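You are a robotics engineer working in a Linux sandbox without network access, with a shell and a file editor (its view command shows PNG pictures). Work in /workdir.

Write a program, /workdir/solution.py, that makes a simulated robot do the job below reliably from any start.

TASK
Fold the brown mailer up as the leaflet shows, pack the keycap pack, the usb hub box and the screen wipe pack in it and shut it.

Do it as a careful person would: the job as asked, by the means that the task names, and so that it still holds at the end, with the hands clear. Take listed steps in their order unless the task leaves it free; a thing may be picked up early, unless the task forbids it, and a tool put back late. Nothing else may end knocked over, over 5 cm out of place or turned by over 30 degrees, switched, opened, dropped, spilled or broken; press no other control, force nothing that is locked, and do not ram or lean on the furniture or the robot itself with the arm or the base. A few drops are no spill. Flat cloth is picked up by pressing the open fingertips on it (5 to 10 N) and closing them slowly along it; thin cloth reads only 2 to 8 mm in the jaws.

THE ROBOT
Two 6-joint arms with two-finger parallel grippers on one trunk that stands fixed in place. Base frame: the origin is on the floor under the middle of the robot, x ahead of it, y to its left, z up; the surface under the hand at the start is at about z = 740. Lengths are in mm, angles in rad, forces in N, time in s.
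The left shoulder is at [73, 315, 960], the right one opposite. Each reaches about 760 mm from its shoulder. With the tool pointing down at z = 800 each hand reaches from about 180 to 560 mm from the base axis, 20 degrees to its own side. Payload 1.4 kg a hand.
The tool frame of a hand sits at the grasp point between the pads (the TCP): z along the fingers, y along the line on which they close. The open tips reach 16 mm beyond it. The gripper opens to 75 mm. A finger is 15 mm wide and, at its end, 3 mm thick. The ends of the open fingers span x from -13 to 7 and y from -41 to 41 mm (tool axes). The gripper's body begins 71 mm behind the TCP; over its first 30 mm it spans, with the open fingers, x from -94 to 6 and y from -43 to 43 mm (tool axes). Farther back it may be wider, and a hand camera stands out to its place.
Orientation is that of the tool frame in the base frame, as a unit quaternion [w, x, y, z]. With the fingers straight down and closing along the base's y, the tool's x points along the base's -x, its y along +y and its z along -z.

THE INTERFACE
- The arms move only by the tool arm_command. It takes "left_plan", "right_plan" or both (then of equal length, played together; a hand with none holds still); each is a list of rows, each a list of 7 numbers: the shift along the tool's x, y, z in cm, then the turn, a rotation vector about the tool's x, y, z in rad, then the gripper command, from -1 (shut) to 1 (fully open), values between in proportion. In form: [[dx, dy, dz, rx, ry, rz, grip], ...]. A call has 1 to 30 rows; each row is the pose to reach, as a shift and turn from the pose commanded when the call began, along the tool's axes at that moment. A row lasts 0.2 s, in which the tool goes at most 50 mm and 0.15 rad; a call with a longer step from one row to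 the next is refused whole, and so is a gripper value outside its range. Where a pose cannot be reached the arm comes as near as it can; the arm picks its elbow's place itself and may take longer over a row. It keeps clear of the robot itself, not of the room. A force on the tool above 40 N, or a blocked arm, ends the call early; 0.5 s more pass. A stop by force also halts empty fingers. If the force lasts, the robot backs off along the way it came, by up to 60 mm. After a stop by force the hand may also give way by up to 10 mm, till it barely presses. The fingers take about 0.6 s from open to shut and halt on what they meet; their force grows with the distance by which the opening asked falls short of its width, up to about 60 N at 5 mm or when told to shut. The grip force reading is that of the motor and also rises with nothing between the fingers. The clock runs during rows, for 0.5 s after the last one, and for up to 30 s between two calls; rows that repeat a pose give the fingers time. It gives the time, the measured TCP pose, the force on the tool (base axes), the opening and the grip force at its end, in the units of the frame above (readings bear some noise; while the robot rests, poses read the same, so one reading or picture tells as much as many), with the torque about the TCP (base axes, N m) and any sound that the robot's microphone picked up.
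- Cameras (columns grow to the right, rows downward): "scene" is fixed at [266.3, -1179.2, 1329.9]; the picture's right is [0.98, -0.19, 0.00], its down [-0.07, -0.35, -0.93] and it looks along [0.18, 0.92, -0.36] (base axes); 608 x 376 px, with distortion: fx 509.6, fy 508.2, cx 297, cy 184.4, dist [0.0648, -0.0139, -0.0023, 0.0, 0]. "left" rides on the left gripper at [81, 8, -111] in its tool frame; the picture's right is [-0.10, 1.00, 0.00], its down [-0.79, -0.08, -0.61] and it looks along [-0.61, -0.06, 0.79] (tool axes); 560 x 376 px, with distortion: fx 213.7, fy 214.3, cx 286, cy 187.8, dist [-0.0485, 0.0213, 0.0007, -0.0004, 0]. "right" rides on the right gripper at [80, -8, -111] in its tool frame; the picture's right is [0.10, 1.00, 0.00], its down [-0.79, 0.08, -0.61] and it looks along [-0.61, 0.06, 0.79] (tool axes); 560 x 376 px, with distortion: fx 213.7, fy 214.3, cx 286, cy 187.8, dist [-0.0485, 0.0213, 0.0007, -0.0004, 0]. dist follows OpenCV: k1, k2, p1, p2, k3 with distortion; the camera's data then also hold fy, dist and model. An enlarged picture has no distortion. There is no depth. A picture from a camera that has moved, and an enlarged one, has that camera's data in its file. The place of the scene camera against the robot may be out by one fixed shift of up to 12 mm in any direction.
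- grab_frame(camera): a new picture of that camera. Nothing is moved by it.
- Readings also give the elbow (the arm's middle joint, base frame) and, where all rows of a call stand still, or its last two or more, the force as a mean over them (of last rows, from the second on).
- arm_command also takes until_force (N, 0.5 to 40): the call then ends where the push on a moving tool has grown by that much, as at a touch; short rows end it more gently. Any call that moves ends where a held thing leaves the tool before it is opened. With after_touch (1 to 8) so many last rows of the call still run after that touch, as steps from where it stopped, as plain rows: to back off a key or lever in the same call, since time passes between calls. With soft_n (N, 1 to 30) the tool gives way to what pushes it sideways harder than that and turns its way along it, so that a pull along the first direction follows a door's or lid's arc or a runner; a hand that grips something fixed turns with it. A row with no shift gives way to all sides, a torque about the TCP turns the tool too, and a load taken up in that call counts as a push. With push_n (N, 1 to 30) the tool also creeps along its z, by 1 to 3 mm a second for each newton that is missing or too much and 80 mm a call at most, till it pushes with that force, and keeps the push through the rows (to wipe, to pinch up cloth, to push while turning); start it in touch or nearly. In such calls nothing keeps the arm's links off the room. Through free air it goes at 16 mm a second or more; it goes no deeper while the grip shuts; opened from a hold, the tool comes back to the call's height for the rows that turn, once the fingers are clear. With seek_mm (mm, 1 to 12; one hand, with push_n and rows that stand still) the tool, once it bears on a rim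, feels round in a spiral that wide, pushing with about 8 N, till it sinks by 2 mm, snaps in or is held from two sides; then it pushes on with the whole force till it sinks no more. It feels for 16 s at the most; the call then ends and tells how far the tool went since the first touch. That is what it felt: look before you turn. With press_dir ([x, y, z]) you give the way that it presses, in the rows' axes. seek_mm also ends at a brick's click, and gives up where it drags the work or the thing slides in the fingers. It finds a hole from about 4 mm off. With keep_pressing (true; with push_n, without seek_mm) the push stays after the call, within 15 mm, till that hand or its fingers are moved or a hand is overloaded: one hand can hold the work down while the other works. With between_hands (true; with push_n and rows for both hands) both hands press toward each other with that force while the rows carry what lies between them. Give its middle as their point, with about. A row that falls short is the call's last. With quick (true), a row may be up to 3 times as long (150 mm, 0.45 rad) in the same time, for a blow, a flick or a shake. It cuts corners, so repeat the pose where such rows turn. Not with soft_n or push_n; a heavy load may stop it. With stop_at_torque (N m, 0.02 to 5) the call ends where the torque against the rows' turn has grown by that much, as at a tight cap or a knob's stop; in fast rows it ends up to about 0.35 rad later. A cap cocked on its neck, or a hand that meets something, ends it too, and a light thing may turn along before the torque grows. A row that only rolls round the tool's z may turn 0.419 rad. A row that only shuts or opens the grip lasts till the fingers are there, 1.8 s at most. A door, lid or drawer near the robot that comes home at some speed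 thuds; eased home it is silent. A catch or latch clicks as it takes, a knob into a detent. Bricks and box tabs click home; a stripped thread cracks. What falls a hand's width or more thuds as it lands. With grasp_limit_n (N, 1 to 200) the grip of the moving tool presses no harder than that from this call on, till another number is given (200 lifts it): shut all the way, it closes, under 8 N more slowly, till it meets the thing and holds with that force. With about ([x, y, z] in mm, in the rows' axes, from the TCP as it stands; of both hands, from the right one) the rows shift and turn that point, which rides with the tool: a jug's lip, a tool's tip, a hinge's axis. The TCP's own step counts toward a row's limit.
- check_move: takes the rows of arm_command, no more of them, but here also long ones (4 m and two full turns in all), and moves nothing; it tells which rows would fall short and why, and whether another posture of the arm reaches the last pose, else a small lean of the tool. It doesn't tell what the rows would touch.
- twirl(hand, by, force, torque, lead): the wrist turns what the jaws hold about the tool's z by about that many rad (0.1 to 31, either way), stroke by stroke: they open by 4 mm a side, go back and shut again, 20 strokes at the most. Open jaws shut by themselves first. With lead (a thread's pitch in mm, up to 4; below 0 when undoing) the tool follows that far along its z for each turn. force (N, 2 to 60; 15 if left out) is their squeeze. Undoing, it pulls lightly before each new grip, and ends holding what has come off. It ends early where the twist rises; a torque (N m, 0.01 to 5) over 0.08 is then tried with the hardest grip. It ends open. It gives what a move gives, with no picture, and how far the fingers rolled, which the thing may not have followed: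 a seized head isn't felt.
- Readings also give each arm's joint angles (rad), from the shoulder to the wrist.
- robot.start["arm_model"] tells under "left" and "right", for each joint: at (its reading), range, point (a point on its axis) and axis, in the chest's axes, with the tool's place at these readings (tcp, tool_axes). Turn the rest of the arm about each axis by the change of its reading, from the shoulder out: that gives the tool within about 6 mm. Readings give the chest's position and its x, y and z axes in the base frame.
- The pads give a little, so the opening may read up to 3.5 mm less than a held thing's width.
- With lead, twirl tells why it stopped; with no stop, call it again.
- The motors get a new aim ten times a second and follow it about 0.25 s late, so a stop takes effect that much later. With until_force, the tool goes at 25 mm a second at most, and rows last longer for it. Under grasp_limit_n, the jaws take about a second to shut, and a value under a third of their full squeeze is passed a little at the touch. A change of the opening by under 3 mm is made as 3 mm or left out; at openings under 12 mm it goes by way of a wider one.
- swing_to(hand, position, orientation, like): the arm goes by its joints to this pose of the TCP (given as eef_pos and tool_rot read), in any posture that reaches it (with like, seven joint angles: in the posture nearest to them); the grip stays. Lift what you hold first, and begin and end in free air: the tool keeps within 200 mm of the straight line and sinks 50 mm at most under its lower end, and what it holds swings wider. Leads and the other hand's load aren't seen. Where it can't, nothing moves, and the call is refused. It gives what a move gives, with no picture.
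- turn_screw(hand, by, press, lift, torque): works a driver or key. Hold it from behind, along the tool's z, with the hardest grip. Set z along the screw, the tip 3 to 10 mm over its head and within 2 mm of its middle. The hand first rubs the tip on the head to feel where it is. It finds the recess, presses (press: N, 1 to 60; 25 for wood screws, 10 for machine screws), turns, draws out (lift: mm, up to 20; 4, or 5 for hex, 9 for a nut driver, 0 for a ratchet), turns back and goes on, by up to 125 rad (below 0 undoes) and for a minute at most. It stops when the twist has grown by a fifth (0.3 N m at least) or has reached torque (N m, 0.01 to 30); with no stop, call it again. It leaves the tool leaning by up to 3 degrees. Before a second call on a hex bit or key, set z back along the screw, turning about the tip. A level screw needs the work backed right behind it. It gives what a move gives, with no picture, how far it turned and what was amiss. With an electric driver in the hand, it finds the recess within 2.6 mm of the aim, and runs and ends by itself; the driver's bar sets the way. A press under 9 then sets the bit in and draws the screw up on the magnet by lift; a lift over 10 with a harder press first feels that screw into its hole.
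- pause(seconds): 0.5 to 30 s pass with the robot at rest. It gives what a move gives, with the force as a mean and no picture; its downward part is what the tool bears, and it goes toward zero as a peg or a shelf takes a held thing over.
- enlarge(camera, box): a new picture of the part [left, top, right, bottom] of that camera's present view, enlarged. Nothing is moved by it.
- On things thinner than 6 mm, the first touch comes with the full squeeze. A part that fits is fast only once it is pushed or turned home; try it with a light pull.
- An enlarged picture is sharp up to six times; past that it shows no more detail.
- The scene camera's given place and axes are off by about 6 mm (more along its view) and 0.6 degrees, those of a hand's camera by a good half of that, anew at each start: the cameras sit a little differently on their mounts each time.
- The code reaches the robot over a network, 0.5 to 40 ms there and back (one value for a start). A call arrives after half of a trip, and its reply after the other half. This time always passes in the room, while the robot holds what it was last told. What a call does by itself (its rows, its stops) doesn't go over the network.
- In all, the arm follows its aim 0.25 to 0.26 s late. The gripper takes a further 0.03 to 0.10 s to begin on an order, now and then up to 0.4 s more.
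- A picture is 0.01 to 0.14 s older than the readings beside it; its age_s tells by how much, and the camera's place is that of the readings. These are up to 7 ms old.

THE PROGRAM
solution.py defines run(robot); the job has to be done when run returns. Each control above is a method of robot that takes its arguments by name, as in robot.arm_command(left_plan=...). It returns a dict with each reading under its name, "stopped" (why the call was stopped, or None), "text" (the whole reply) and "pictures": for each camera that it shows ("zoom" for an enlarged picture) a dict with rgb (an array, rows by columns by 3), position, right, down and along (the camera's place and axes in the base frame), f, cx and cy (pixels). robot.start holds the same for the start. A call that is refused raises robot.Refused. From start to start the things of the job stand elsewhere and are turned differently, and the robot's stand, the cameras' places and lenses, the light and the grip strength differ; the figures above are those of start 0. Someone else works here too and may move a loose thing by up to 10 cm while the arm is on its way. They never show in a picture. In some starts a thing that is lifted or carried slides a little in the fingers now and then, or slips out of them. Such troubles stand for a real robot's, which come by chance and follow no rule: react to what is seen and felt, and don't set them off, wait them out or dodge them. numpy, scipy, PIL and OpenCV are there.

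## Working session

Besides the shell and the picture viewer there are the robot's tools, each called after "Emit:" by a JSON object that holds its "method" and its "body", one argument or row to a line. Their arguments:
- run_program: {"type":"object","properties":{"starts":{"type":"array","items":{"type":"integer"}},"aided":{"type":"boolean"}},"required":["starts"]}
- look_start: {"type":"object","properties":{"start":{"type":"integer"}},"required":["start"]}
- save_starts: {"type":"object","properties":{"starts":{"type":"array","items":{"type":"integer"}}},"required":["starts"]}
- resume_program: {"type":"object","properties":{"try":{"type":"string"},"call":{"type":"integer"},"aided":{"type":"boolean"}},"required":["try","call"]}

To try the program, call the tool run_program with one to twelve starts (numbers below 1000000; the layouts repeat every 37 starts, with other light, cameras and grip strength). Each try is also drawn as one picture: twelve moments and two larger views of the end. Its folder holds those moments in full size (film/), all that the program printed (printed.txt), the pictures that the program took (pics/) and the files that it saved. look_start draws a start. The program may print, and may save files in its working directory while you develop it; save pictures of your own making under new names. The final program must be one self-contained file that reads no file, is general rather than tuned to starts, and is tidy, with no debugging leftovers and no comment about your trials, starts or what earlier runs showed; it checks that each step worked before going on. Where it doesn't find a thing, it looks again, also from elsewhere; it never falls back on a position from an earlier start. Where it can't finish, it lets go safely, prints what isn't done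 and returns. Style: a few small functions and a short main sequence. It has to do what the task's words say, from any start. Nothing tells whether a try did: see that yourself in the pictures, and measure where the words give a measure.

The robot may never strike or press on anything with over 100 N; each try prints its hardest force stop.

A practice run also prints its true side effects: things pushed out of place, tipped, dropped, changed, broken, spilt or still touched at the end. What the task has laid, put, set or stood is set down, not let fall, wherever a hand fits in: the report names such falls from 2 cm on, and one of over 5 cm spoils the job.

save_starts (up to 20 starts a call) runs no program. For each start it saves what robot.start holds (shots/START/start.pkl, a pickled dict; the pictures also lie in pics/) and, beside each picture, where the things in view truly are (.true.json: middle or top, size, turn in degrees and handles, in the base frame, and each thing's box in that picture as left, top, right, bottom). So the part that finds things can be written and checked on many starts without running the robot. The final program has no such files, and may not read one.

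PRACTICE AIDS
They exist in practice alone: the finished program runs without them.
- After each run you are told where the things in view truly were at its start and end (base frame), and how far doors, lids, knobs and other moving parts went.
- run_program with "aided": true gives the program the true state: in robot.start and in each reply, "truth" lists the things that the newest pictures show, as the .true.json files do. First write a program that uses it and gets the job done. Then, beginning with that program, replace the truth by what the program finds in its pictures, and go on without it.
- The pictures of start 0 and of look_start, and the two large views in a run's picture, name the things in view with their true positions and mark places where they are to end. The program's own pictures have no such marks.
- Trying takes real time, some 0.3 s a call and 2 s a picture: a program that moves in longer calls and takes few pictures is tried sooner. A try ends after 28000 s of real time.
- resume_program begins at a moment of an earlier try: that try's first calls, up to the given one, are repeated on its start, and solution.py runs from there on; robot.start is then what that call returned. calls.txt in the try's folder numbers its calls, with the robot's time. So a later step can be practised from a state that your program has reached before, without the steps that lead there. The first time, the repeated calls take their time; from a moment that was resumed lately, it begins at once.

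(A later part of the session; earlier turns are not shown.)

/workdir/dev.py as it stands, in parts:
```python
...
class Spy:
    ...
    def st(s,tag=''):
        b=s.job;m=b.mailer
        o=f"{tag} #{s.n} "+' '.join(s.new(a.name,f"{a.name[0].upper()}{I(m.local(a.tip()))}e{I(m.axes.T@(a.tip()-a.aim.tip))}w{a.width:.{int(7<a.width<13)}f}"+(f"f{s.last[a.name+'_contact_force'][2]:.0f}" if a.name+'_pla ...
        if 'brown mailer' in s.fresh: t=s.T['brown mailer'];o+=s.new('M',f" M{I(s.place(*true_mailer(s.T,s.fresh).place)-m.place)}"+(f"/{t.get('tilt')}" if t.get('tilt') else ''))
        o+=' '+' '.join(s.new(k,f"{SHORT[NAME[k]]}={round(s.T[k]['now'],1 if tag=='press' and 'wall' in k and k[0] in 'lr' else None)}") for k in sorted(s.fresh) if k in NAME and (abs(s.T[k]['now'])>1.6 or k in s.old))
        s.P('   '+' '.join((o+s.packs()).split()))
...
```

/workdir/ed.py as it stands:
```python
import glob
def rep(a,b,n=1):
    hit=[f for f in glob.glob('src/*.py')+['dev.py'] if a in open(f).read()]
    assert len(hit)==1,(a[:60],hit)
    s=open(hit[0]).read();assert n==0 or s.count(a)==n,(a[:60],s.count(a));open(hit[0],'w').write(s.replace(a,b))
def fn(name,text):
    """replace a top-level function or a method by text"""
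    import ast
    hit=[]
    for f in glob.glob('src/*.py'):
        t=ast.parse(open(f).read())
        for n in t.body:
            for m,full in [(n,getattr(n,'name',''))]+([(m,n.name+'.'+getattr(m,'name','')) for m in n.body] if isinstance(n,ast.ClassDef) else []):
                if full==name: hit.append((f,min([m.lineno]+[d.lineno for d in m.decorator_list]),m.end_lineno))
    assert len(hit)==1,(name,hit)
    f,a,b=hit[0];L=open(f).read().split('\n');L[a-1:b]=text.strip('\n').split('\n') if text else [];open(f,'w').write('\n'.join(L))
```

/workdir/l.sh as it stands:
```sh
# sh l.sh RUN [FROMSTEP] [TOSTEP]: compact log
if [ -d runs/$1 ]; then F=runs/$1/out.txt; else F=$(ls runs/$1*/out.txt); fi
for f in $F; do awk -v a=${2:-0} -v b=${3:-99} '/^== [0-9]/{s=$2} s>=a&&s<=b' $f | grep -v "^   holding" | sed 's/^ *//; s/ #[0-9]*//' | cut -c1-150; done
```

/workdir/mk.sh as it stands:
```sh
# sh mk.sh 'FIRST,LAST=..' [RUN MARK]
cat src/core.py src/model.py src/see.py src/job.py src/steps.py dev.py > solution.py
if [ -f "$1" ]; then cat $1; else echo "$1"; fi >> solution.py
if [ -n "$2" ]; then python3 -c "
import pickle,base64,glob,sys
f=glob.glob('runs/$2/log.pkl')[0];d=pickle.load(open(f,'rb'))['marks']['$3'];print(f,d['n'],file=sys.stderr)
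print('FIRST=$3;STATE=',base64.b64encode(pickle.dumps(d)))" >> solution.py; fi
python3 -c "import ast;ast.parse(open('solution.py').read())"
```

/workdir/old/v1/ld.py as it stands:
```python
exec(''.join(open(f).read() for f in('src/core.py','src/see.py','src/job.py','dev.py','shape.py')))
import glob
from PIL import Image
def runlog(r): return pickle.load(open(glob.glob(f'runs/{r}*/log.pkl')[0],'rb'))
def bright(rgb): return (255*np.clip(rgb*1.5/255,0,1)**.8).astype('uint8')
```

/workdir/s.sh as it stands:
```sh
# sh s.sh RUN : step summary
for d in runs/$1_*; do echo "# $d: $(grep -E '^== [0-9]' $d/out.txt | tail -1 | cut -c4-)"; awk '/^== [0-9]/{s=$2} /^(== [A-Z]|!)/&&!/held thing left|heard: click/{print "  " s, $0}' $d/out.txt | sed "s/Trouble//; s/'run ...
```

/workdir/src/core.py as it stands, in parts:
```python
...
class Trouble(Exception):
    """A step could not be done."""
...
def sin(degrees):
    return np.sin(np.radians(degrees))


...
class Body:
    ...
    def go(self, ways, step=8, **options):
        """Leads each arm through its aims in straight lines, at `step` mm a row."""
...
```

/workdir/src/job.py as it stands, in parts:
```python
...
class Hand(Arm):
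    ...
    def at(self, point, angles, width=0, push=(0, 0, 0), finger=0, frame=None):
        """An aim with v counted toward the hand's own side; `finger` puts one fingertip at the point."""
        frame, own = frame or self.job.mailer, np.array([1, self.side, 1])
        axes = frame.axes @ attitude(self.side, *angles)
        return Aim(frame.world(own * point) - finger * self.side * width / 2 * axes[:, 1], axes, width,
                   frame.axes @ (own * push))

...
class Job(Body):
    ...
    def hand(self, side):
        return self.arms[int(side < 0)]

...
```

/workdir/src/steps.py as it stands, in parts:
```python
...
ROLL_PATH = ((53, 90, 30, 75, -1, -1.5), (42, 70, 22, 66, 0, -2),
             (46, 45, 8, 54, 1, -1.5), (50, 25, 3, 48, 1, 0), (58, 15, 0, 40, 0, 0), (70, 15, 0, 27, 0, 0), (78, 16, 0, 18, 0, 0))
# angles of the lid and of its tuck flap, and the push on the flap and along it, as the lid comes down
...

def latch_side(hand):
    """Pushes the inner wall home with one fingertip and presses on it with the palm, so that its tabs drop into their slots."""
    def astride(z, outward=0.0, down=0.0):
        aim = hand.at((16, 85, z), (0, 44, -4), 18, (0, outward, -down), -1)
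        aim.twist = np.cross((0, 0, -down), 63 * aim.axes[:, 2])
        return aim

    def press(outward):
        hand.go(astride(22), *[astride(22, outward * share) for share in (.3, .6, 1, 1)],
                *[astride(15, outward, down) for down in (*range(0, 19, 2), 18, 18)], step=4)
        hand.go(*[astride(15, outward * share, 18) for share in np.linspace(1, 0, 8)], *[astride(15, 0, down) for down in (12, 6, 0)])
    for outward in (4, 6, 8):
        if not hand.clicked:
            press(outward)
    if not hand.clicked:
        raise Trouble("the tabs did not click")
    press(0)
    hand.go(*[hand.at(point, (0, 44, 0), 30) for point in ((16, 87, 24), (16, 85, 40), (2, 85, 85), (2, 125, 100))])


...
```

```bash
cd /workdir && sh s.sh 088; sh l.sh 088 9 9 | sed -n '/^roll_side/,$p' | sed -E 's/L\[[^]]*\]e\[[^]]*\]w[0-9]+(f[0-9]+)? ?//' | grep -v '^\. *$' | cut -c1-100 | head -60
```

```text
# runs/088_start7: 9 roll the side walls in call 268 t=517
 1   9 FAIL (the tabs did not click) [run:1492, fold_side:1201, latch_side:1180]
roll_side R[1 -117 84]e[-1 -5 -1]w74 rbe=90 rfe=90 ri=12 ro=90 rt=15
roll_side R[13 -86 20]e[2 1 4]w18 M[2 3 0] B=84 ri=95 rt=75
. R[14 -87 21]e[-2 7 -2]w18 M[2 2 0] ri=97 rt=74
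. R[13 -87 21]e[-3 7 -1]w18 ri=99 rt=73
! STOPPED 312 stopped in row 1 (right hand): the held thing left the tool; the commanded pose is now
. R[13 -90 21]e[-3 4 -1]w18 rbe=89 ri=100 ro=89 rt=72
. R[13 -90 22]e[-3 4 -1]w18 ri=101
. R[15 -89 19]e[-1 4 4]w18 rbe=90 ri=102 ro=90 rt=71
! STOPPED 317 stopped in row 1 (right hand): the held thing left the tool; the commanded pose is now
. R[16 -90 18]e[0 4 2]w18 rbe=89 ri=103
. R[17 -90 17]e[1 4 2]w18
. R[17 -90 16]e[1 4 1]w18f9
! STOPPED 321 stopped in row 1 (right hand): the held thing left the tool; the commanded pose is now
! STOPPED 322 stopped in row 1 (right hand): the held thing left the tool; the commanded pose is now
! STOPPED 323 stopped in row 1 (right hand): the held thing left the tool; the commanded pose is now
! STOPPED 324 stopped in row 1 (right hand): the held thing left the tool; the commanded pose is now
. R[16 -90 16]e[0 3 1]w18f15
. R[16 -91 16]e[0 3 0]w18f17
. R[16 -91 16]e[0 3 0]w18f16
! STOPPED 328 stopped in row 1 (right hand): the held thing left the tool; the commanded pose is now
. R[15 -92 15]e[-1 2 -1]w18f14
! STOPPED 330 stopped in row 1 (right hand): the held thing left the tool; the commanded pose is now
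. R[13 -93 14]e[-3 1 -2]w18f17 M[2 1 0]
. R[13 -94 13]e[-3 0 -2]w18f20
! STOPPED 333 stopped in row 1 (right hand): the held thing left the tool; the commanded pose is now
! STOPPED 334 stopped in row 1 (right hand): the held thing left the tool; the commanded pose is now
! STOPPED 335 stopped in row 1 (right hand): the held thing left the tool; the commanded pose is now
. R[14 -94 14]e[-2 0 -2]w18f18 rbe=90
press R[13 -94 13]e[-3 0 -2]w18f20 ri=103.3 ro=89.5 rt=71.1
. R[13 -94 13]e[-3 0 -2]w18f19 ri=103 ro=90 rt=71
. R[14 -94 14]e[-2 0 -2]w18f21
. R[15 -93 15]e[-1 1 -1]w18f21
. R[14 -94 14]e[-2 0 -1]w18f20
. R[16 -93 15]e[0 1 0]w18f22
. R[16 -93 16]e[0 1 0]w18f20
. R[17 -92 15]e[1 2 0]w18f22
. R[17 -92 16]e[1 2 0]w18f22
. R[18 -91 16]e[2 3 1]w18f17
. R[19 -92 17]e[3 2 1]w18f12
press R[18 -91 17]e[2 3 1]w18f8 ri=103.4 ro=89.6 rt=71.0
! STOPPED 349 stopped in row 2 (right hand): the held thing left the tool; the commanded pose is now
. R[16 -91 24]e[0 3 1]w18 ri=104 ro=90 rt=70
. rt=71
. R[16 -92 24]e[0 2 1]w18
. R[16 -93 24]e[0 1 1]w18 rt=70
. R[18 -93 21]e[2 1 5]w18
. R[18 -93 19]e[2 1 4]w18 ri=105
. R[18 -93 18]e[2 1 2]w18
. R[18 -93 17]e[2 1 1]w18f8
. R[17 -93 16]e[1 0 1]w18f9
. R[17 -94 16]e[1 0 0]w18f12
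. R[16 -95 15]e[0 -1 0]w18f15
. R[15 -95 14]e[-1 -1 -1]w18f16
. R[14 -96 14]e[-2 -2 -2]w18f18
. R[14 -96 13]e[-2 -2 -2]w18f20 M[2 0 0]
. R[14 -96 13]e[-2 -2 -2]w18f21
press R[14 -97 13]e[-2 -3 -2]w18f21 ri=104.7 ro=89.6 rt=70.5
. R[14 -97 13]e[-2 -3 -2]w18f20 ri=105 ro=90 rt=70
. R[14 -95 14]e[-2 -1 -2]w18f22
. R[15 -95 14]e[-1 -1 -1]w18f20
```

```bash
cd /workdir && cat > e.py <<'E'
from ed import *
fn('latch_side','''def latch_side(hand):
    """Closes the double wall by canting the fingers astride it, while the palm presses its tabs into their slots."""
    def astride(z, cant=0.0, force=0.0):
        aim = hand.at((16, 89.8 + (40 - z) * sin(cant), z), (0, 44, -cant), 15, (0, 0, -force))
        aim.twist = np.cross(aim.push, 63 * aim.axes[:, 2])
        return aim

    def press(cant):
        hand.go(*[astride(22)] * 2, *[astride(15, cant * share, 4) for share in np.linspace(0, 1, 6)],
                *[astride(15, cant, force) for force in range(6, 19, 3)], step=4)
        hand.go(*[astride(15, each, 18) for each in np.linspace(cant, 0, 12)], *[astride(15, 0, force) for force in (12, 6, 0)])
    for cant in (11, 14, 17):
        if not hand.clicked:
            press(cant)
    if not hand.clicked:
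        raise Trouble("the tabs did not click")
    hand.go(*[hand.at(point, (0, 44, 0), 30) for point in ((16, 87, 24), (16, 85, 40), (2, 85, 85), (2, 125, 100))])
''')
rep("(70, 15, 0, 27, 0, 0), (78, 16, 0, 18, 0, 0))","(70, 15, 0, 27, 0, 0), (80, 16, 0, 15, 0, 0))")
E
python3 e.py; python3 dry.py '[0]' 9 10 q | tail -5; sh mk.sh "LAST=10;TRIES=1;FINE=('press',)" 086_start7 9
```

```text
start 0runs/086_start7/log.pkl 268
```

Emit:
{"method": "resume_program", "body": {
  "try": "086_start7",
  "call": 268,
  "aided": true
}}

```text
start 7: the program ran to its end; ended at 670 s after 131 calls; force stops 0; side effects: parcel front is still touched; parcel right side is still touched; parcel right roll is still touched; picture: runs/089_start7/film.png
truly, at the start (base frame, mm): brown mailer middle [435.0, 86.0, 741.0], turned -71.0 degrees; keycap pack middle [426.0, 543.0, 749.0], turned 11.0 degrees; brown mailer inside top [439.0, 87.0, 743.0], turned -71.0 degrees; usb hub box middle [528.0, 454.0, 749.0], turned 16.0 degrees; screen wipe pack middle [348.0, -188.0, 748.0], turned 2.0 degrees; brown mailer front wall middle [353.0, 57.0, 741.0], turned to 0.0 degrees (shut 90.0, open 0.0); brown mailer right front ear middle [391.0, -51.0, 741.0], turned to -0.0 degrees (shut 90.0, open 0.0); brown mailer left front ear middle [316.0, 166.0, 741.0], turned to -0.0 degrees (shut 90.0, open 0.0); brown mailer right outer wall middle [476.0, -32.0, 741.0], turned to -0.0 degrees (shut 90.0, open 0.0); brown mailer right wall top middle [488.0, -65.0, 741.0], turned to 0.0 degrees (shut 90.0, open 0.0); brown mailer left outer wall middle [395.0, 204.0, 741.0], turned to -0.0 degrees (shut 90.0, open 0.0); brown mailer right inner wall middle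 [499.0, -97.0, 741.0], turned to 0.0 degrees (shut 90.0, open 0.0); brown mailer left wall top middle [383.0, 237.0, 741.0], turned to 0.0 degrees (shut 90.0, open 0.0); brown mailer back wall middle [519.0, 115.0, 741.0], turned to -0.0 degrees (shut 90.0, open 0.0); brown mailer left inner wall middle [372.0, 270.0, 741.0], turned to 0.0 degrees (shut 90.0, open 0.0); brown mailer right back ear middle [555.0, 6.0, 741.0], turned to 0.0 degrees (shut 90.0, open 0.0)
truly, at the end (base frame, mm): brown mailer middle [388.0, -7.0, 741.0], turned -87.0 degrees; keycap pack middle [426.0, 543.0, 749.0], turned 11.0 degrees; brown mailer inside top [392.0, -6.0, 743.0], turned -87.0 degrees; usb hub box middle [528.0, 454.0, 749.0], turned 16.0 degrees; screen wipe pack middle [357.0, -369.0, 748.0], turned 0.0 degrees; brown mailer right outer wall middle [393.0, -100.0, 773.0], turned to 89.6 degrees (shut 90.0, open 0.0); brown mailer right inner wall middle [393.0, -93.0, 775.0], turned to 100.7 degrees (shut 90.0, open 0.0); brown mailer right front ear middle [362.0, -98.0, 771.0], turned to 89.5 degrees (shut 90.0, open 0.0); brown mailer right wall top middle [393.0, -97.0, 805.0], turned to 78.5 degrees (shut 90.0, open 0.0); brown mailer right back ear middle [428.0, -95.0, 774.0], turned to 89.5 degrees (shut 90.0, open 0.0); brown mailer left front ear middle [352.0, 83.0, 771.0], turned to 85.5 degrees (shut 90.0, open 0.0); brown mailer front wall middle [332.0, -10.0, 773.0], turned to 90.8 degrees (shut 90.0, open 0.0); brown mailer left back ear middle [418.0, 87.0, 774.0], turned to 85.4 degrees (shut 90.0, open 0.0); brown mailer left outer wall middle [381.0, 118.0, 742.0], turned to 0.5 degrees (shut 90.0, open 0.0); brown mailer back wall middle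 [448.0, -3.0, 773.0], turned to 83.6 degrees (shut 90.0, open 0.0); brown mailer right lid wing middle [465.0, -108.0, 859.0], turned to -1.2 degrees (shut 90.0, open 0.0)
truly, parts that move: brown mailer front wall turns from 90 (shut) to 0 (open) degrees: 0 at the start, 0 to 91.4 on the way, 90.8 at the end; brown mailer right front ear turns from 90 (shut) to 0 (open) degrees: -0 at the start, -0 to 90.1 on the way, 89.5 at the end; brown mailer left front ear turns from 90 (shut) to 0 (open) degrees: -0 at the start, -0 to 85.6 on the way, 85.5 at the end; brown mailer right outer wall turns from 90 (shut) to 0 (open) degrees: -0 at the start, -0 to 90.4 on the way, 89.6 at the end; brown mailer right wall top turns from 90 (shut) to 0 (open) degrees: 0 at the start, -0.3 to 78.5 on the way, 78.5 at the end; brown mailer left outer wall turns from 90 (shut) to 0 (open) degrees: -0 at the start, -0 to 0.5 on the way, 0.5 at the end; brown mailer right inner wall turns from 90 (shut) to 0 (open) degrees: 0 at the start, 0 to 113.6 on the way, 100.7 at the end; brown mailer left wall top turns from 90 (shut) to 0 (open) degrees: 0 at the start, 0 to 0 on the way, 0 at the end
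```

```bash
cd /workdir && sh s.sh 089; sh l.sh 089 9 9 | sed -n '/^roll_side/,$p' | sed -E 's/L\[[^]]*\]e\[[^]]*\]w[0-9]+(f[0-9]+)? ?//' | grep -v -E '^\. *$|held thing' | cut -c1-100 | head -60
```

```text
# runs/089_start7: 9 roll the side walls in call 268 t=517
 1   9 FAIL (the tabs did not click) [run:1491, fold_side:1200, latch_side:1180]
roll_side R[-3 -118 81]e[-5 -5 -4]w74 rbe=90 rfe=90 ri=12 ro=90 rt=16
roll_side R[14 -88 20]e[3 0 4]w15 M[3 3 0] B=84 rbe=89 ri=104 rt=70
. R[14 -88 20]e[-2 1 -2]w15
. R[14 -89 20]e[-2 1 -2]w15
. R[15 -88 16]e[-1 2 1]w15f11 rbe=90 ri=103 rt=71
. R[15 -88 16]e[-1 3 1]w16
. R[15 -88 16]e[-1 3 1]w16f8 ri=104 rt=70
. R[15 -90 15]e[-1 3 0]w16f9 ri=107 rt=69
. R[15 -92 16]e[-1 2 1]w16f8 ri=109
. R[15 -93 15]e[-1 2 0]w17f10 ri=111 rt=70
. rt=69
. R[15 -93 15]e[-1 1 0]w17f14
. R[15 -94 15]e[-1 1 0]w17f16
. R[15 -94 15]e[-1 1 0]w17f18
press R[14 -94 14]e[-2 0 -1]w17f22 ri=110.6 ro=90.0 rt=69.4
. R[14 -94 14]e[-2 0 -1]w17f21 ri=111 ro=90 rt=69
. R[14 -93 15]e[-2 1 0]w16f14
. R[14 -93 15]e[-2 1 0]w15f13
. R[15 -92 15]e[-1 1 0]w14f14 ri=110
. R[13 -92 15]e[-3 1 0]w14f14 rt=70
. R[14 -91 15]e[-2 1 0]w14f13 ri=109
. R[13 -91 15]e[-3 1 0]w14f13 ri=108
. R[14 -90 15]e[-2 1 0]w14f12 rt=71
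. R[13 -90 15]e[-3 0 0]w14f12
. R[14 -90 15]e[-2 0 0]w14f12
. R[16 -88 17]e[0 2 2]w14
press R[16 -89 17]e[0 1 2]w14 ri=108.2 ro=89.7 rt=70.7
. R[11 -92 19]e[-5 -2 -3]w14 ri=109 ro=90 rt=70
. R[10 -92 14]e[-6 -2 -1]w14f15 ri=110 rt=69
. R[10 -91 14]e[-6 0 -1]w15f11
. R[10 -91 14]e[-6 1 -1]w15f11
. R[10 -93 14]e[-6 1 -1]w16f12 ri=111
. R[10 -93 14]e[-6 2 -1]w17f14
. R[10 -94 14]e[-6 2 -1]w18f16 ri=112 rt=68
. R[10 -94 14]e[-6 2 -1]w18f18
. R[10 -94 14]e[-6 2 -1]w18f20
. R[10 -94 14]e[-6 2 -1]w18f23
. R[10 -94 14]e[-6 2 -1]w18f26
press R[9 -95 12]e[-7 1 -3]w18f26 ri=112.4 ro=90.2 rt=67.6
. R[9 -95 12]e[-7 1 -3]w18f27 ri=112 ro=90 rt=68
. R[11 -94 14]e[-5 2 -1]w16f19 ri=113 rt=67
. R[12 -94 14]e[-4 1 -1]w16f17 ri=114 rt=66
. R[11 -93 14]e[-5 1 -1]w15f17
. R[12 -92 15]e[-4 2 0]w15f19 ri=113 rt=67
. R[12 -92 15]e[-4 1 0]w15f18 M[3 3 1] ri=112 rt=68
. R[12 -92 15]e[-4 1 0]w14f15 ri=111
. R[11 -91 14]e[-5 1 -1]w14f15 ri=110 rt=69
. R[11 -90 14]e[-5 1 -1]w14f14 ri=108 rt=70
. R[11 -89 14]e[-5 2 -1]w14f15
. R[10 -89 14]e[-6 1 -1]w14f14
. R[10 -89 13]e[-6 1 -2]w14f12
. R[11 -88 14]e[-5 2 -1]w14
press R[11 -89 14]e[-5 1 -1]w14 ri=107.5 ro=89.7 rt=69.9
. R[11 -90 17]e[-5 -1 -5]w14 ri=108 ro=90 rt=70
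. R[10 -90 13]e[-6 0 -2]w14f12
. R[11 -90 13]e[-5 2 -2]w15f11
. R[11 -90 13]e[-5 3 -2]w15f9 rt=69
. R[10 -93 14]e[-6 2 -1]w16f13 ri=112 rt=68
. R[10 -93 15]e[-6 3 0]w18f15
. R[13 -93 16]e[-3 5 1]w19f14 M[5 4 1]
```

```bash
cd /workdir; sh l.sh 089 9 9 | sed -n '/^roll_side/,$p' | sed -E 's/L\[[^]]*\]e\[[^]]*\]w[0-9]+(f[0-9]+)? ?//' | grep -v -E '^\. *$|held thing' | cut -c1-100 | tail -n +61; cat > e.py <<'E'
from ed import *
rep("for force in range(6, 19, 3)], step=4)","for force in range(6, 28, 3)], step=4)")
rep("[astride(15, each, 18) for each in np.linspace(cant, 0, 12)], *[astride(15, 0, force) for force in (12, 6, 0)])","[astride(15, each, 27) for each in np.linspace(cant, 0, 12)], *[astride(15, 0, force) for force in (20, 12, 6, 0)])")
E
python3 e.py; sed -i "s/1 if tag=='press' and/1 if tag in('press',' .') and/" dev.py; python3 dry.py '[0]' 9 10 q | tail -5; sh mk.sh "LAST=10;TRIES=1;FINE=('press',)" 086_start7 9
```

```text
. R[13 -92 16]e[-3 5 1]w19f18 M[5 4 1]/1
. R[13 -92 15]e[-3 5 0]w19f20 M[5 4 1] ri=111 rt=69
. R[12 -92 15]e[-4 5 0]w19f24
. R[12 -92 15]e[-4 5 0]w19f25
press R[11 -93 13]e[-5 4 -2]w19f27 M[5 5 1] ri=111.3 ro=90.4 rt=68.7
. R[11 -93 13]e[-5 4 -2]w19f28 ri=111 ro=90 rt=69
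. R[13 -92 16]e[-3 4 1]w18f19 M[5 5 1]/1 lbe=85 ri=112 rt=68
. R[13 -92 16]e[-3 4 1]w17f18
. R[13 -91 15]e[-3 4 0]w16f15
. R[14 -91 15]e[-2 3 0]w16f15 M[5 4 1]
. R[13 -91 13]e[-3 3 -2]w15f13 ri=110 rt=70
. R[12 -91 13]e[-4 2 -2]w15f12
. R[13 -90 13]e[-3 2 -2]w15f12 ri=109
. ri=108 rt=72
. R[13 -89 13]e[-3 2 -2]w15f12 ri=105 rt=74
. R[12 -88 12]e[-4 2 -3]w15f10 ri=102 rt=77
. ri=101 rt=78
. R[14 -86 13]e[-2 3 -2]w15
. R[14 -86 14]e[-2 3 -1]w15
press R[14 -87 13]e[-2 3 -2]w15 ri=100.7 ro=89.6 rt=78.5
== FAIL Trouble('the tabs did not click') ['run:1491', 'fold_side:1200', 'latch_side:1180']
start 0
  press:267 latch_side:272 fold_side:294 19 {'trunk': (15.97,)}
  press:269 latch_side:272 fold_side:294 16 {'trunk': (13.67,)}runs/086_start7/log.pkl 268
```

Emit:
{"method": "resume_program", "body": {
  "try": "086_start7",
  "call": 268,
  "aided": true
}}

```text
start 7: the program ran to its end; ended at 822 s after 185 calls; force stops 0; side effects: none; picture: runs/090_start7/film.png
truly, at the start (base frame, mm): brown mailer middle [435.0, 86.0, 741.0], turned -71.0 degrees; keycap pack middle [426.0, 543.0, 749.0], turned 11.0 degrees; brown mailer inside top [439.0, 87.0, 743.0], turned -71.0 degrees; usb hub box middle [528.0, 454.0, 749.0], turned 16.0 degrees; screen wipe pack middle [348.0, -188.0, 748.0], turned 2.0 degrees; brown mailer front wall middle [353.0, 57.0, 741.0], turned to 0.0 degrees (shut 90.0, open 0.0); brown mailer right front ear middle [391.0, -51.0, 741.0], turned to -0.0 degrees (shut 90.0, open 0.0); brown mailer left front ear middle [316.0, 166.0, 741.0], turned to -0.0 degrees (shut 90.0, open 0.0); brown mailer right outer wall middle [476.0, -32.0, 741.0], turned to -0.0 degrees (shut 90.0, open 0.0); brown mailer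 right wall top middle [488.0, -65.0, 741.0], turned to 0.0 degrees (shut 90.0, open 0.0); brown mailer left outer wall middle [395.0, 204.0, 741.0], turned to -0.0 degrees (shut 90.0, open 0.0); brown mailer right inner wall middle [499.0, -97.0, 741.0], turned to 0.0 degrees (shut 90.0, open 0.0); brown mailer left wall top middle [383.0, 237.0, 741.0], turned to 0.0 degrees (shut 90.0, open 0.0); brown mailer back wall middle [519.0, 115.0, 741.0], turned to -0.0 degrees (shut 90.0, open 0.0); brown mailer left inner wall middle [372.0, 270.0, 741.0], turned to 0.0 degrees (shut 90.0, open 0.0); brown mailer right back ear middle [555.0, 6.0, 741.0], turned to 0.0 degrees (shut 90.0, open 0.0)
truly, at the end (base frame, mm): brown mailer middle [390.0, -5.0, 741.0], turned -88.0 degrees; keycap pack middle [426.0, 543.0, 749.0], turned 11.0 degrees; brown mailer inside top [394.0, -5.0, 743.0], turned -88.0 degrees; usb hub box middle [528.0, 454.0, 749.0], turned 16.0 degrees; screen wipe pack middle [357.0, -369.0, 748.0], turned 0.0 degrees; brown mailer left wall top middle [387.0, 85.0, 804.0], turned to 93.6 degrees (shut 90.0, open 0.0); brown mailer right wall top middle [394.0, -96.0, 805.0], turned to 82.9 degrees (shut 90.0, open 0.0); brown mailer left lid wing middle [444.0, 102.0, 860.0], turned to 1.1 degrees (shut 90.0, open 0.0); brown mailer left outer wall middle [387.0, 88.0, 773.0], turned to 89.6 degrees (shut 90.0, open 0.0); brown mailer left inner wall middle [387.0, 81.0, 773.0], turned to 85.7 degrees (shut 90.0, open 0.0); brown mailer left front ear middle [356.0, 83.0, 771.0], turned to 89.5 degrees (shut 90.0, open 0.0); brown mailer right inner wall middle [394.0, -92.0, 774.0], turned to 96.4 degrees (shut 90.0, open 0.0); brown mailer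 left back ear middle [418.0, 86.0, 772.0], turned to 89.5 degrees (shut 90.0, open 0.0); brown mailer right outer wall middle [394.0, -99.0, 773.0], turned to 89.6 degrees (shut 90.0, open 0.0); brown mailer front wall middle [335.0, -8.0, 773.0], turned to 91.2 degrees (shut 90.0, open 0.0); brown mailer right back ear middle [426.0, -94.0, 772.0], turned to 89.5 degrees (shut 90.0, open 0.0)
truly, parts that move: brown mailer front wall turns from 90 (shut) to 0 (open) degrees: 0 at the start, 0 to 92.4 on the way, 91.2 at the end; brown mailer right front ear turns from 90 (shut) to 0 (open) degrees: -0 at the start, -0 to 145.3 on the way, 89.5 at the end; brown mailer left front ear turns from 90 (shut) to 0 (open) degrees: -0 at the start, -0 to 92.1 on the way, 89.5 at the end; brown mailer right outer wall turns from 90 (shut) to 0 (open) degrees: -0 at the start, -0 to 90.5 on the way, 89.6 at the end; brown mailer right wall top turns from 90 (shut) to 0 (open) degrees: 0 at the start, -0.3 to 83 on the way, 82.9 at the end; brown mailer left outer wall turns from 90 (shut) to 0 (open) degrees: -0 at the start, -0 to 90.5 on the way, 89.6 at the end; brown mailer right inner wall turns from 90 (shut) to 0 (open) degrees: 0 at the start, 0 to 109.9 on the way, 96.4 at the end; brown mailer left wall top turns from 90 (shut) to 0 (open) degrees: 0 at the start, 0 to 93.9 on the way, 93.6 at the end
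```

```bash
cd /workdir && sh s.sh 090; sh l.sh 090 9 9 | sed -n '/^roll_side/,$p' | sed -E 's/L\[[^]]*\]e\[[^]]*\]w[0-9]+(f[0-9]+)? ?//; s/e\[[^]]*\]//' | grep -v -E '^\. *$|held thing' | cut -c1-100 | head -56
```

```text
# runs/090_start7: 10 roll the side walls in call 385 t=724
 1   10 END call 453 t=822
roll_side R[-2 -117 82]w74 M[1 2 -1] rbe=90 rfe=90 ri=12 ro=90 rt=16
roll_side R[14 -87 21]w15 M[1 3 0] B=84 ri=104 rt=70
. R[14 -88 21]w14 lo=2.2 rbe=89 ri=104.1 ro=89.5 rt=70.7
. R[16 -88 17]w14f10 rbe=90 ri=105.3 ro=89.7 rt=70.1
. R[16 -88 16]w14 ri=106.3 ro=90.4 rt=69.0
. R[16 -88 16]w15 rbe=91 rfe=91 ri=106.5 rt=68.9
. R[17 -89 16]w15 M[2 4 0] rbe=90 rfe=90 ri=109.0 ro=90.1 rt=69.2
. R[17 -90 16]w16f8 rfe=91 ri=109.5 ro=90.4 rt=68.7
. R[17 -90 16]w17f8 rbe=91 ri=109.9 ro=90.5 rt=68.5
. R[17 -91 16]w16f10 rbe=90 rfe=90 ri=109.4 ro=90.4 rt=70.6
. R[17 -92 15]w16f12 ri=108.5 rt=71.6
. R[17 -92 15]w16f16 ri=107.5 rt=72.6
. R[17 -92 15]w16f17 ri=106.5 rt=73.7
. R[16 -92 14]w16f20 ri=106.1 rt=74.1
. R[15 -93 13]w17f24 ri=104.2 rt=76.0
. R[14 -93 11]w17f24 ri=102.9 rt=77.4
press R[13 -94 9]w17f27 ri=102.1 rt=78.2
. R[13 -94 9]w17f25 ri=101.1 rt=79.2
! 368 heard: click, click
. R[13 -94 12]w16f21 ri=100.3 rt=80.0
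. R[13 -94 12]w15f19 B=88 ri=99.2 ro=90.2 rt=81.2
. R[14 -94 12]w15f20 M[2 4 1] ri=98.1 ro=89.6 rt=82.3
. R[13 -93 12]w15f19 ri=97.2
. R[13 -93 12]w15f18 ri=97.0 ro=89.5
. R[13 -91 12]w15f19
. R[13 -90 12]w15f18
. R[13 -90 12]w14f17 ri=96.6 rt=82.7
. R[13 -90 12]w14f18 ri=96.3 rt=83.0
. R[13 -90 12]w14f17
. R[14 -89 13]w15f11
. R[17 -87 16]w15 F=87
. R[16 -87 16]w15 M[2 4 1]/1 F=88 ro=89.6
press R[15 -87 16]w15 M[2 4 0]/1
latch_side R[-1 -129 97]w30 M[2 3 0]/1 lo=2 ri=96 ro=90 rt=83
```

```bash
cd /workdir && sh l.sh 090 10 10 | sed -E 's/R\[[^]]*\]e\[[^]]*\]w[0-9]+(f[0-9]+)? ?//; s/e\[[^]]*\]//' | grep -v -E '^\. *$|held thing|^tip|^rest|^raise' | cut -c1-110 | head -56
```

```text
== 10 roll the side walls in call 385 t=724
look r [397 -6 1] a=0.97 err[ 0.3 -3.4 0.7] F=88(88) B=87(88) Lid=1(-0) rfe=90(90) rbe=90(90) ro=90(90) rt=90(
look l [395 2 1] a=0.96 err[ 3.5 -3.7 0.8] F=89(90) B=88(88) Lid=2(-0)
wait M[-3 5 0]/44
look l [390 2 0] a=0.96 err[ 3.1 -3.4 0.6] F=89(91) B=89(88) Lid=-0(-0) lo=22(21)
roll_side L[-2 119 80]w75 lbe=90 lfe=90 li=11 lo=90 lt=14
roll_side L[12 88 19]w16 M[-2 3 -1] li=105 lt=70
. L[16 90 23]w16 li=104.9 lo=89.6 lt=70.3 ri=96.4 ro=89.6 rt=82.9
. li=104.8
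. L[16 90 15]w16f9 li=104.7 lt=70.5
. L[16 90 15]w16 li=104.8 lt=70.3
. L[16 90 15]w16 li=104.9 lo=89.7
! 423 heard: click, click
. L[18 92 14]w15 M[-2 2 -1] B=89 li=98.3 lo=89.6 lt=81.0
. L[17 93 14]w15 li=97.4 lo=90.1 lt=83.0
. L[17 93 14]w16 lo=90.4
. L[17 94 14]w16f11 li=97.3
. L[17 94 14]w16f14
. L[17 94 14]w16f15
. L[16 95 13]w16f18 li=97.2 lt=83.1
. L[16 95 12]w16f22 li=96.1 lt=84.3
. L[16 96 12]w16f24 li=94.2 lt=86.2
press L[14 97 9]w16f26 li=93.4 lt=87.1
. L[14 97 8]w16f25 li=93.1 lt=87.3
. L[14 97 11]w15f17 li=91.9 lo=90.3 lt=88.6
. L[14 97 11]w15f15 li=88.5 lo=89.6 lt=91.9
. L[14 97 10]w15f15 li=88.4 lt=92.0
. L[14 96 10]w15f16 li=87.3 lt=93.1
. L[14 95 10]w15f15 li=86.6 lt=93.8
. L[13 94 9]w15f16 li=86.5 lt=93.9
. L[13 93 10]w14f16 li=85.7 lo=89.5 lt=93.7
. L[13 93 10]w14f14
. L[13 93 10]w14f16
. L[13 93 10]w14f15
. L[14 93 10]w14f10
. L[16 90 13]w14
. L[17 90 13]w15 lo=89.6
press L[16 90 13]w15
latch_side L[1 127 99]w30 M[-2 3 -1] li=86 lo=90 lt=94 ri=96 ro=90 rt=83
== END call 453 t=822
```

View /workdir/runs/089_start7/film.png

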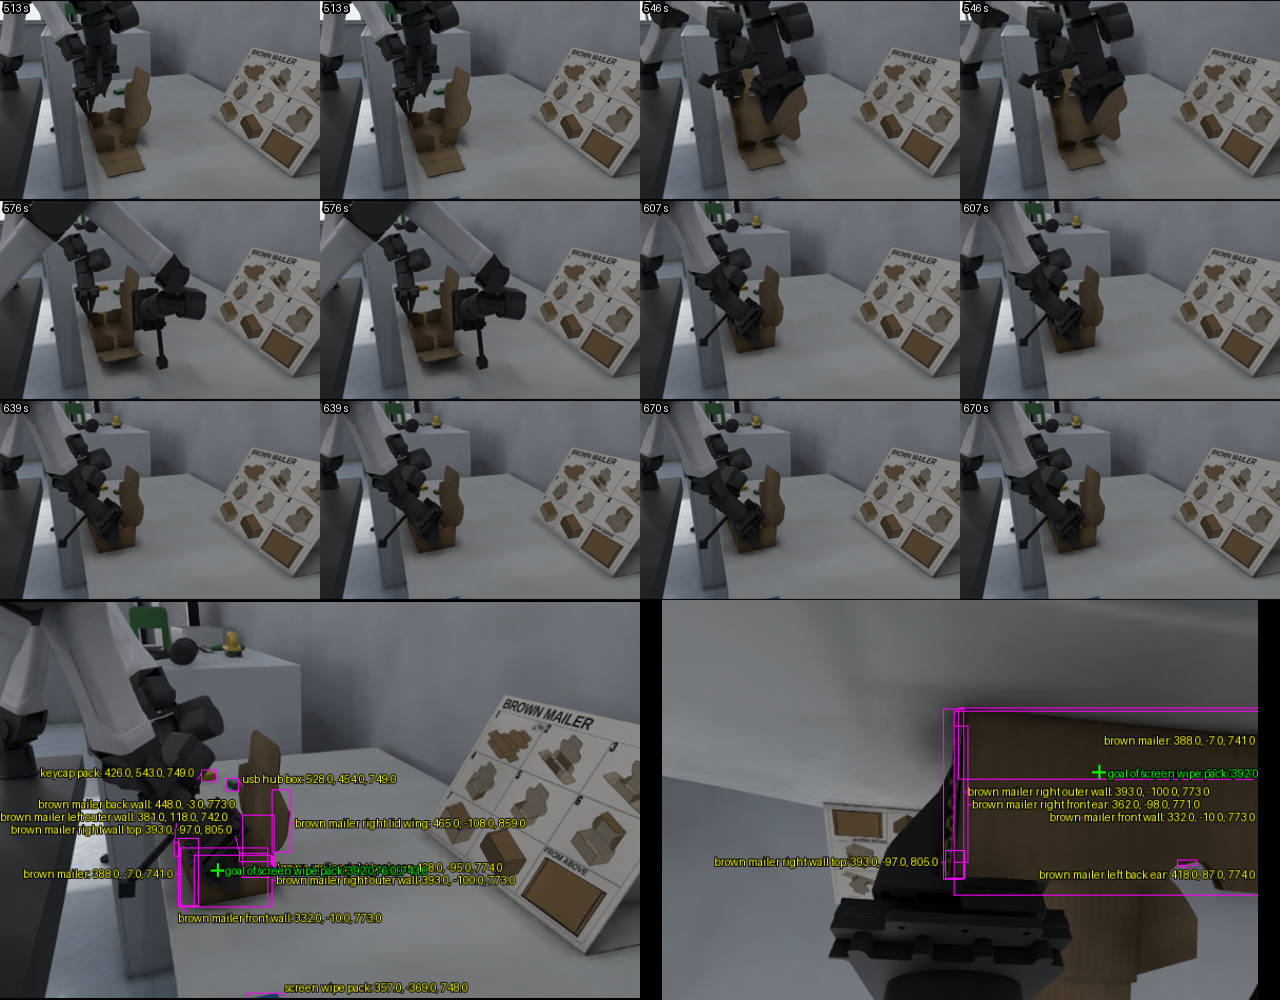

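```bash
cd /workdir && cat > e.py <<'E'
from ed import *
fn('latch_side','''def latch_side(hand):
    """Closes the double wall by canting the fingers astride it, while the palm presses its tabs into their slots."""
    def astride(cant, force, z=15):
        aim = hand.at((26, 89.8 + (40 - z) * sin(cant), z), (0, 44, -cant), 16, (0, 0, -force))
        aim.twist = np.cross(aim.push, 63 * aim.axes[:, 2])
        return aim

    def press(cant):
        stages = (0, 2), (cant, 8), (cant, 22), (0, 22), (0, 0)
        hand.go(*[astride(0, 0, 22)] * 2, step=4)
        hand.go(*[astride(*each) for ends in zip(stages, stages[1:]) for each in np.linspace(*ends, 9)], step=4)
    for cant in (11, 14, 17):
        if not hand.clicked:
            press(cant)
    if not hand.clicked:
        raise Trouble("the tabs did not click")
    press(3)
    hand.go(*[hand.at(point, (0, 44, 0), 30) for point in ((22, 87, 24), (16, 85, 40), (2, 85, 85), (2, 125, 100))])
''')
E
python3 e.py; python3 dry.py '[0]' 9 10 q | tail -5; sh mk.sh "LAST=10;TRIES=1;FINE=('press',)" 086_start7 9
```

```text
start 0runs/086_start7/log.pkl 268
```

Emit:
{"method": "resume_program", "body": {
  "try": "086_start7",
  "call": 268,
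  "aided": true
}}

```text
start 7: the program ran to its end; ended at 883 s after 347 calls; force stops 0; side effects: none; picture: runs/091_start7/film.png
truly, at the start (base frame, mm): brown mailer middle [435.0, 86.0, 741.0], turned -71.0 degrees; keycap pack middle [426.0, 543.0, 749.0], turned 11.0 degrees; brown mailer inside top [439.0, 87.0, 743.0], turned -71.0 degrees; usb hub box middle [528.0, 454.0, 749.0], turned 16.0 degrees; screen wipe pack middle [348.0, -188.0, 748.0], turned 2.0 degrees; brown mailer front wall middle [353.0, 57.0, 741.0], turned to 0.0 degrees (shut 90.0, open 0.0); brown mailer right front ear middle [391.0, -51.0, 741.0], turned to -0.0 degrees (shut 90.0, open 0.0); brown mailer left front ear middle [316.0, 166.0, 741.0], turned to -0.0 degrees (shut 90.0, open 0.0); brown mailer right outer wall middle [476.0, -32.0, 741.0], turned to -0.0 degrees (shut 90.0, open 0.0); brown mailer right wall top middle [488.0, -65.0, 741.0], turned to 0.0 degrees (shut 90.0, open 0.0); brown mailer left outer wall middle [395.0, 204.0, 741.0], turned to -0.0 degrees (shut 90.0, open 0.0); brown mailer right inner wall middle [499.0, -97.0, 741.0], turned to 0.0 degrees (shut 90.0, open 0.0); brown mailer left wall top middle [383.0, 237.0, 741.0], turned to 0.0 degrees (shut 90.0, open 0.0); brown mailer back wall middle [519.0, 115.0, 741.0], turned to -0.0 degrees (shut 90.0, open 0.0); brown mailer left inner wall middle [372.0, 270.0, 741.0], turned to 0.0 degrees (shut 90.0, open 0.0); brown mailer right back ear middle [555.0, 6.0, 741.0], turned to 0.0 degrees (shut 90.0, open 0.0)
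truly, at the end (base frame, mm): brown mailer middle [393.0, -8.0, 741.0], turned -88.0 degrees; keycap pack middle [426.0, 543.0, 749.0], turned 11.0 degrees; brown mailer inside top [397.0, -8.0, 743.0], turned -88.0 degrees; usb hub box middle [528.0, 454.0, 749.0], turned 16.0 degrees; screen wipe pack middle [357.0, -369.0, 748.0], turned 0.0 degrees; brown mailer left wall top middle [389.0, 82.0, 804.0], turned to 92.9 degrees (shut 90.0, open 0.0); brown mailer left lid wing middle [447.0, 99.0, 860.0], turned to 1.1 degrees (shut 90.0, open 0.0); brown mailer right wall top middle [396.0, -98.0, 804.0], turned to 93.3 degrees (shut 90.0, open 0.0); brown mailer left outer wall middle [389.0, 85.0, 773.0], turned to 89.6 degrees (shut 90.0, open 0.0); brown mailer left inner wall middle [389.0, 78.0, 773.0], turned to 86.4 degrees (shut 90.0, open 0.0); brown mailer left front ear middle [358.0, 81.0, 771.0], turned to 89.5 degrees (shut 90.0, open 0.0); brown mailer front wall middle [337.0, -10.0, 773.0], turned to 90.7 degrees (shut 90.0, open 0.0); brown mailer right inner wall middle [396.0, -95.0, 773.0], turned to 86.0 degrees (shut 90.0, open 0.0); brown mailer right outer wall middle [396.0, -102.0, 773.0], turned to 89.6 degrees (shut 90.0, open 0.0); brown mailer left back ear middle [421.0, 83.0, 772.0], turned to 89.5 degrees (shut 90.0, open 0.0); brown mailer right back ear middle [428.0, -97.0, 772.0], turned to 89.5 degrees (shut 90.0, open 0.0)
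truly, parts that move: brown mailer front wall turns from 90 (shut) to 0 (open) degrees: 0 at the start, 0 to 91.3 on the way, 90.7 at the end; brown mailer right front ear turns from 90 (shut) to 0 (open) degrees: -0 at the start, -0 to 90 on the way, 89.5 at the end; brown mailer left front ear turns from 90 (shut) to 0 (open) degrees: -0 at the start, -0 to 91.1 on the way, 89.5 at the end; brown mailer right outer wall turns from 90 (shut) to 0 (open) degrees: -0 at the start, -0 to 90.5 on the way, 89.6 at the end; brown mailer right wall top turns from 90 (shut) to 0 (open) degrees: 0 at the start, -0.3 to 94.5 on the way, 93.3 at the end; brown mailer left outer wall turns from 90 (shut) to 0 (open) degrees: -0 at the start, -0 to 90.4 on the way, 89.6 at the end; brown mailer right inner wall turns from 90 (shut) to 0 (open) degrees: 0 at the start, 0 to 113.3 on the way, 86 at the end; brown mailer left wall top turns from 90 (shut) to 0 (open) degrees: 0 at the start, 0 to 94 on the way, 92.9 at the end
```

```bash
cd /workdir && sh s.sh 091; sh l.sh 091 9 9 | sed -n '/^roll_side/,$p' | sed -E 's/L\[[^]]*\]e\[[^]]*\]w[0-9]+(f[0-9]+)? ?//; s/e\[[^]]*\]//; s/ r[fb]e=[0-9]*//g' | grep -E 'rt=|click|F=' | cut -c1-100 | head -40;  sh l.sh 091 10 10 | sed -n '/^roll_side/,$p' | sed -E 's/R\[[^]]*\]e\[[^]]*\]w[0-9]+(f[0-9]+)? ?//; s/e\[[^]]*\]//; s/ l[fb]e=[0-9]*//g' | grep -E 'lt=|click|F=' | cut -c1-100 | head -30
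```

```text
# runs/091_start7: 10 roll the side walls in call 466 t=726
 1   10 END call 615 t=883
roll_side R[0 -118 84]w74 ri=11 ro=90 rt=14
roll_side R[13 -88 20]w14 M[1 3 1] B=84 ri=105 rt=70
. R[23 -87 23]w17 M[2 2 1] ri=102.1 ro=89.3 rt=69.5
press R[24 -88 24]w15 ri=103.0 ro=89.8 rt=70.9
. R[26 -88 19]w15f9 ri=103.9 rt=70.5
. ri=104.9 ro=90.4 rt=69.6
. ri=105.8 rt=69.2
. R[27 -88 17]w15f8 ri=107.3 rt=68.7
. R[27 -90 16]w15f10 ri=108.5 rt=68.8
. ri=109.0 rt=68.7
. R[27 -92 16]w14f13 ri=110.9 rt=69.1
. R[26 -92 15]w14f18 rt=69.2
. R[25 -93 14]w14f24 ri=110.7 rt=69.3
. R[24 -94 11]w14f24 ri=110.6 rt=69.4
. R[24 -94 10]w14f25 rt=69.5
. R[24 -93 14]w16f16 ri=108.8 rt=69.7
. R[24 -92 14]w16f15 ro=89.8 rt=69.8
. R[24 -89 14]w16f14 ri=108.6 ro=89.7 rt=69.9
. R[23 -89 14]w16f16 ri=108.5 rt=70.0
. R[23 -89 14]w16f14 rt=69.9
. R[28 -86 18]w16 ri=108.5 rt=69.8
. R[28 -87 17]w16 rt=69.7
. R[23 -90 20]w16 rt=69.6
. R[22 -91 15]w16f12 ri=108.2 rt=69.8
. R[22 -91 16]w17f10 ri=108.4 rt=69.6
. R[23 -91 16]w17f11 ri=108.5 ro=89.9 rt=69.5
. R[25 -91 15]w13f16 ri=113.3 ro=90.4 rt=66.6
. R[25 -92 16]w15f16 ri=112.2 rt=67.7
. R[25 -92 15]w15f15 rt=67.8
. R[25 -92 15]w15f17 M[3 2 1] ri=111.2 ro=90.5 rt=68.8
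. R[25 -92 15]w15f16 ri=110.8 rt=69.3
. R[25 -92 15]w16f19 ri=110.4 rt=69.7
. R[24 -92 14]w16f21 ri=109.8 rt=70.2
. R[24 -93 14]w16f22 ri=109.4 rt=70.6
. R[24 -93 14]w16f24 M[3 3 1] ri=109.3 rt=70.8
. R[22 -94 11]w16f25 ri=109.1 rt=71.0
. R[22 -95 10]w16f26 ri=109.0 rt=71.1
. R[22 -95 10]w16f28 ri=108.9 rt=71.2
. R[24 -92 14]w14f21 ri=109.3 ro=90.4 rt=70.8
. R[24 -90 14]w16f20 ri=109.4 ro=90.1 rt=69.2
roll_side L[-1 118 80]w75 li=11 lo=90 lt=14
roll_side L[13 88 18]w16 li=105 lt=70
. L[28 88 25]w16 li=105.3 lo=89.6 lt=70.2 ri=86.0 ro=89.6 rt=93.4
. L[25 90 15]w16 li=105.0 lt=70.4
. L[25 89 15]w16 li=105.7 lo=90.0 lt=69.6
. L[25 89 15]w17f10 li=106.4 lo=90.4 lt=69.1
. L[25 90 14]w18f10 li=106.6 lt=69.0
. L[25 92 14]w17f12 li=109.2 lt=68.8
. L[23 95 13]w16f16 li=109.0 lo=89.9 lt=69.5
. L[24 95 13]w15f15 li=108.6 lo=89.8 lt=69.9
. L[23 92 13]w15f14 li=108.4 lo=89.7 lt=70.0
. L[26 88 15]w15 lt=69.9
press li=108.3 lt=69.8
. L[21 93 18]w15 li=108.5 lt=69.5
. L[21 92 14]w15f11 li=108.1 lt=69.9
. L[21 91 14]w16f8 li=109.2 lo=90.4 lt=68.8
. L[22 92 14]w16f12 lt=68.9
. L[22 93 14]w17f12 li=109.4 lt=68.7
. L[22 95 14]w18f15 li=107.5 lt=72.6
. L[22 95 14]w18f14 li=107.2 lt=72.9
. L[22 95 14]w18f15 li=107.1 lt=73.1
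. L[22 95 14]w18f16 li=107.0 lt=73.2
. L[22 96 14]w18f20 li=106.4 lt=73.8
. L[22 96 14]w18f21 li=106.1 lt=74.1
. L[22 96 13]w18f22 li=105.9 lt=74.3
. L[21 96 13]w19f23 li=105.6 lt=74.6
. L[21 96 13]w19f24 li=105.3 lt=74.9
. L[21 96 12]w19f25 li=104.9 lt=75.4
. L[21 96 12]w19f26 li=104.4 lt=75.8
! 558 heard: click, click
```

```bash
cd /workdir; cat > e.py <<'E'
from ed import *
fn('latch_side','''def latch_side(hand):
    """Closes the double wall, by canting or by shutting the fingers astride it, while the palm presses its tabs home."""
    def astride(cant, force, width=16, z=15):
        aim = hand.at((26, 89.8 + (40 - z) * sin(cant), z), (0, 44, -cant), width, (0, force / 6, -force))
        aim.twist = np.cross((0, 0, -force), 63 * aim.axes[:, 2])
        return aim

    def ramp(*stages, width=16):
        hand.go(*[astride(*each, width) for ends in zip(stages, stages[1:]) for each in np.linspace(*ends, 8)], step=4)
    hand.go(*[astride(0, 0, z=22)] * 2, step=4)
    for cant in (13, 0, 16, 0, 14, 0, 17, 0, 15):
        if cant:
            ramp((0, 0), (cant, 6), (cant, 20))
            ramp((cant, 20), (cant / 2, 25), (0, 25), (0, 0))
        else:
            ramp((0, 0), (0, 20))
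            ramp((0, 20), (0, 20), (0, 0), width=8)
        if hand.clicked:
            ramp((0, 0), (0, 20), (0, 0))
            return hand.go(*[hand.at(point, (0, 44, 0), 30) for point in ((22, 87, 24), (16, 85, 40), (2, 85, 85), (2, 125, 100))])
    raise Trouble("the tabs did not click")
''')
E
python3 e.py; sed -i "s/1 if tag in('press',' .') and/1 if tag in('ramp',' .') and/" dev.py; python3 dry.py '[0]' 9 10 q | tail -5; sh mk.sh "LAST=10;TRIES=1" 086_start7 9
cat > lt.sh <<'E'
# sh lt.sh RUN: latch summary
for d in runs/$1_*; do echo "$(basename $d): $(grep -E '^(== (9|10) |   (ramp|latch_side)|! [0-9]+ heard: click|! STOP.*force)' $d/out.txt | awk '/^== /{printf "| "; s=($2==9)?"r":"l"; next} /click/{printf "CLICK "; next} /STOP/{printf "STOP "; next} {for(k=1;k<=NF;k++){if($k~"^"s"i=")i=substr($k,4); if($k~"^"s"t=")t=substr($k,4)}; printf "%.0f/%.1f ", t, t+i}')"; done
E
```

```text
start 0
  ramp:267 latch_side:272 fold_side:298 24 {'trunk': (21.01,)}
  ramp:267 latch_side:271 fold_side:298 16 {'arms': (12.4, 'rail', 'knob', 15)}
  TROUBLE roll the side walls in the tabs did not click ['<module>:87', 'fold_side:298', 'latch_side:279']runs/086_start7/log.pkl 268
```

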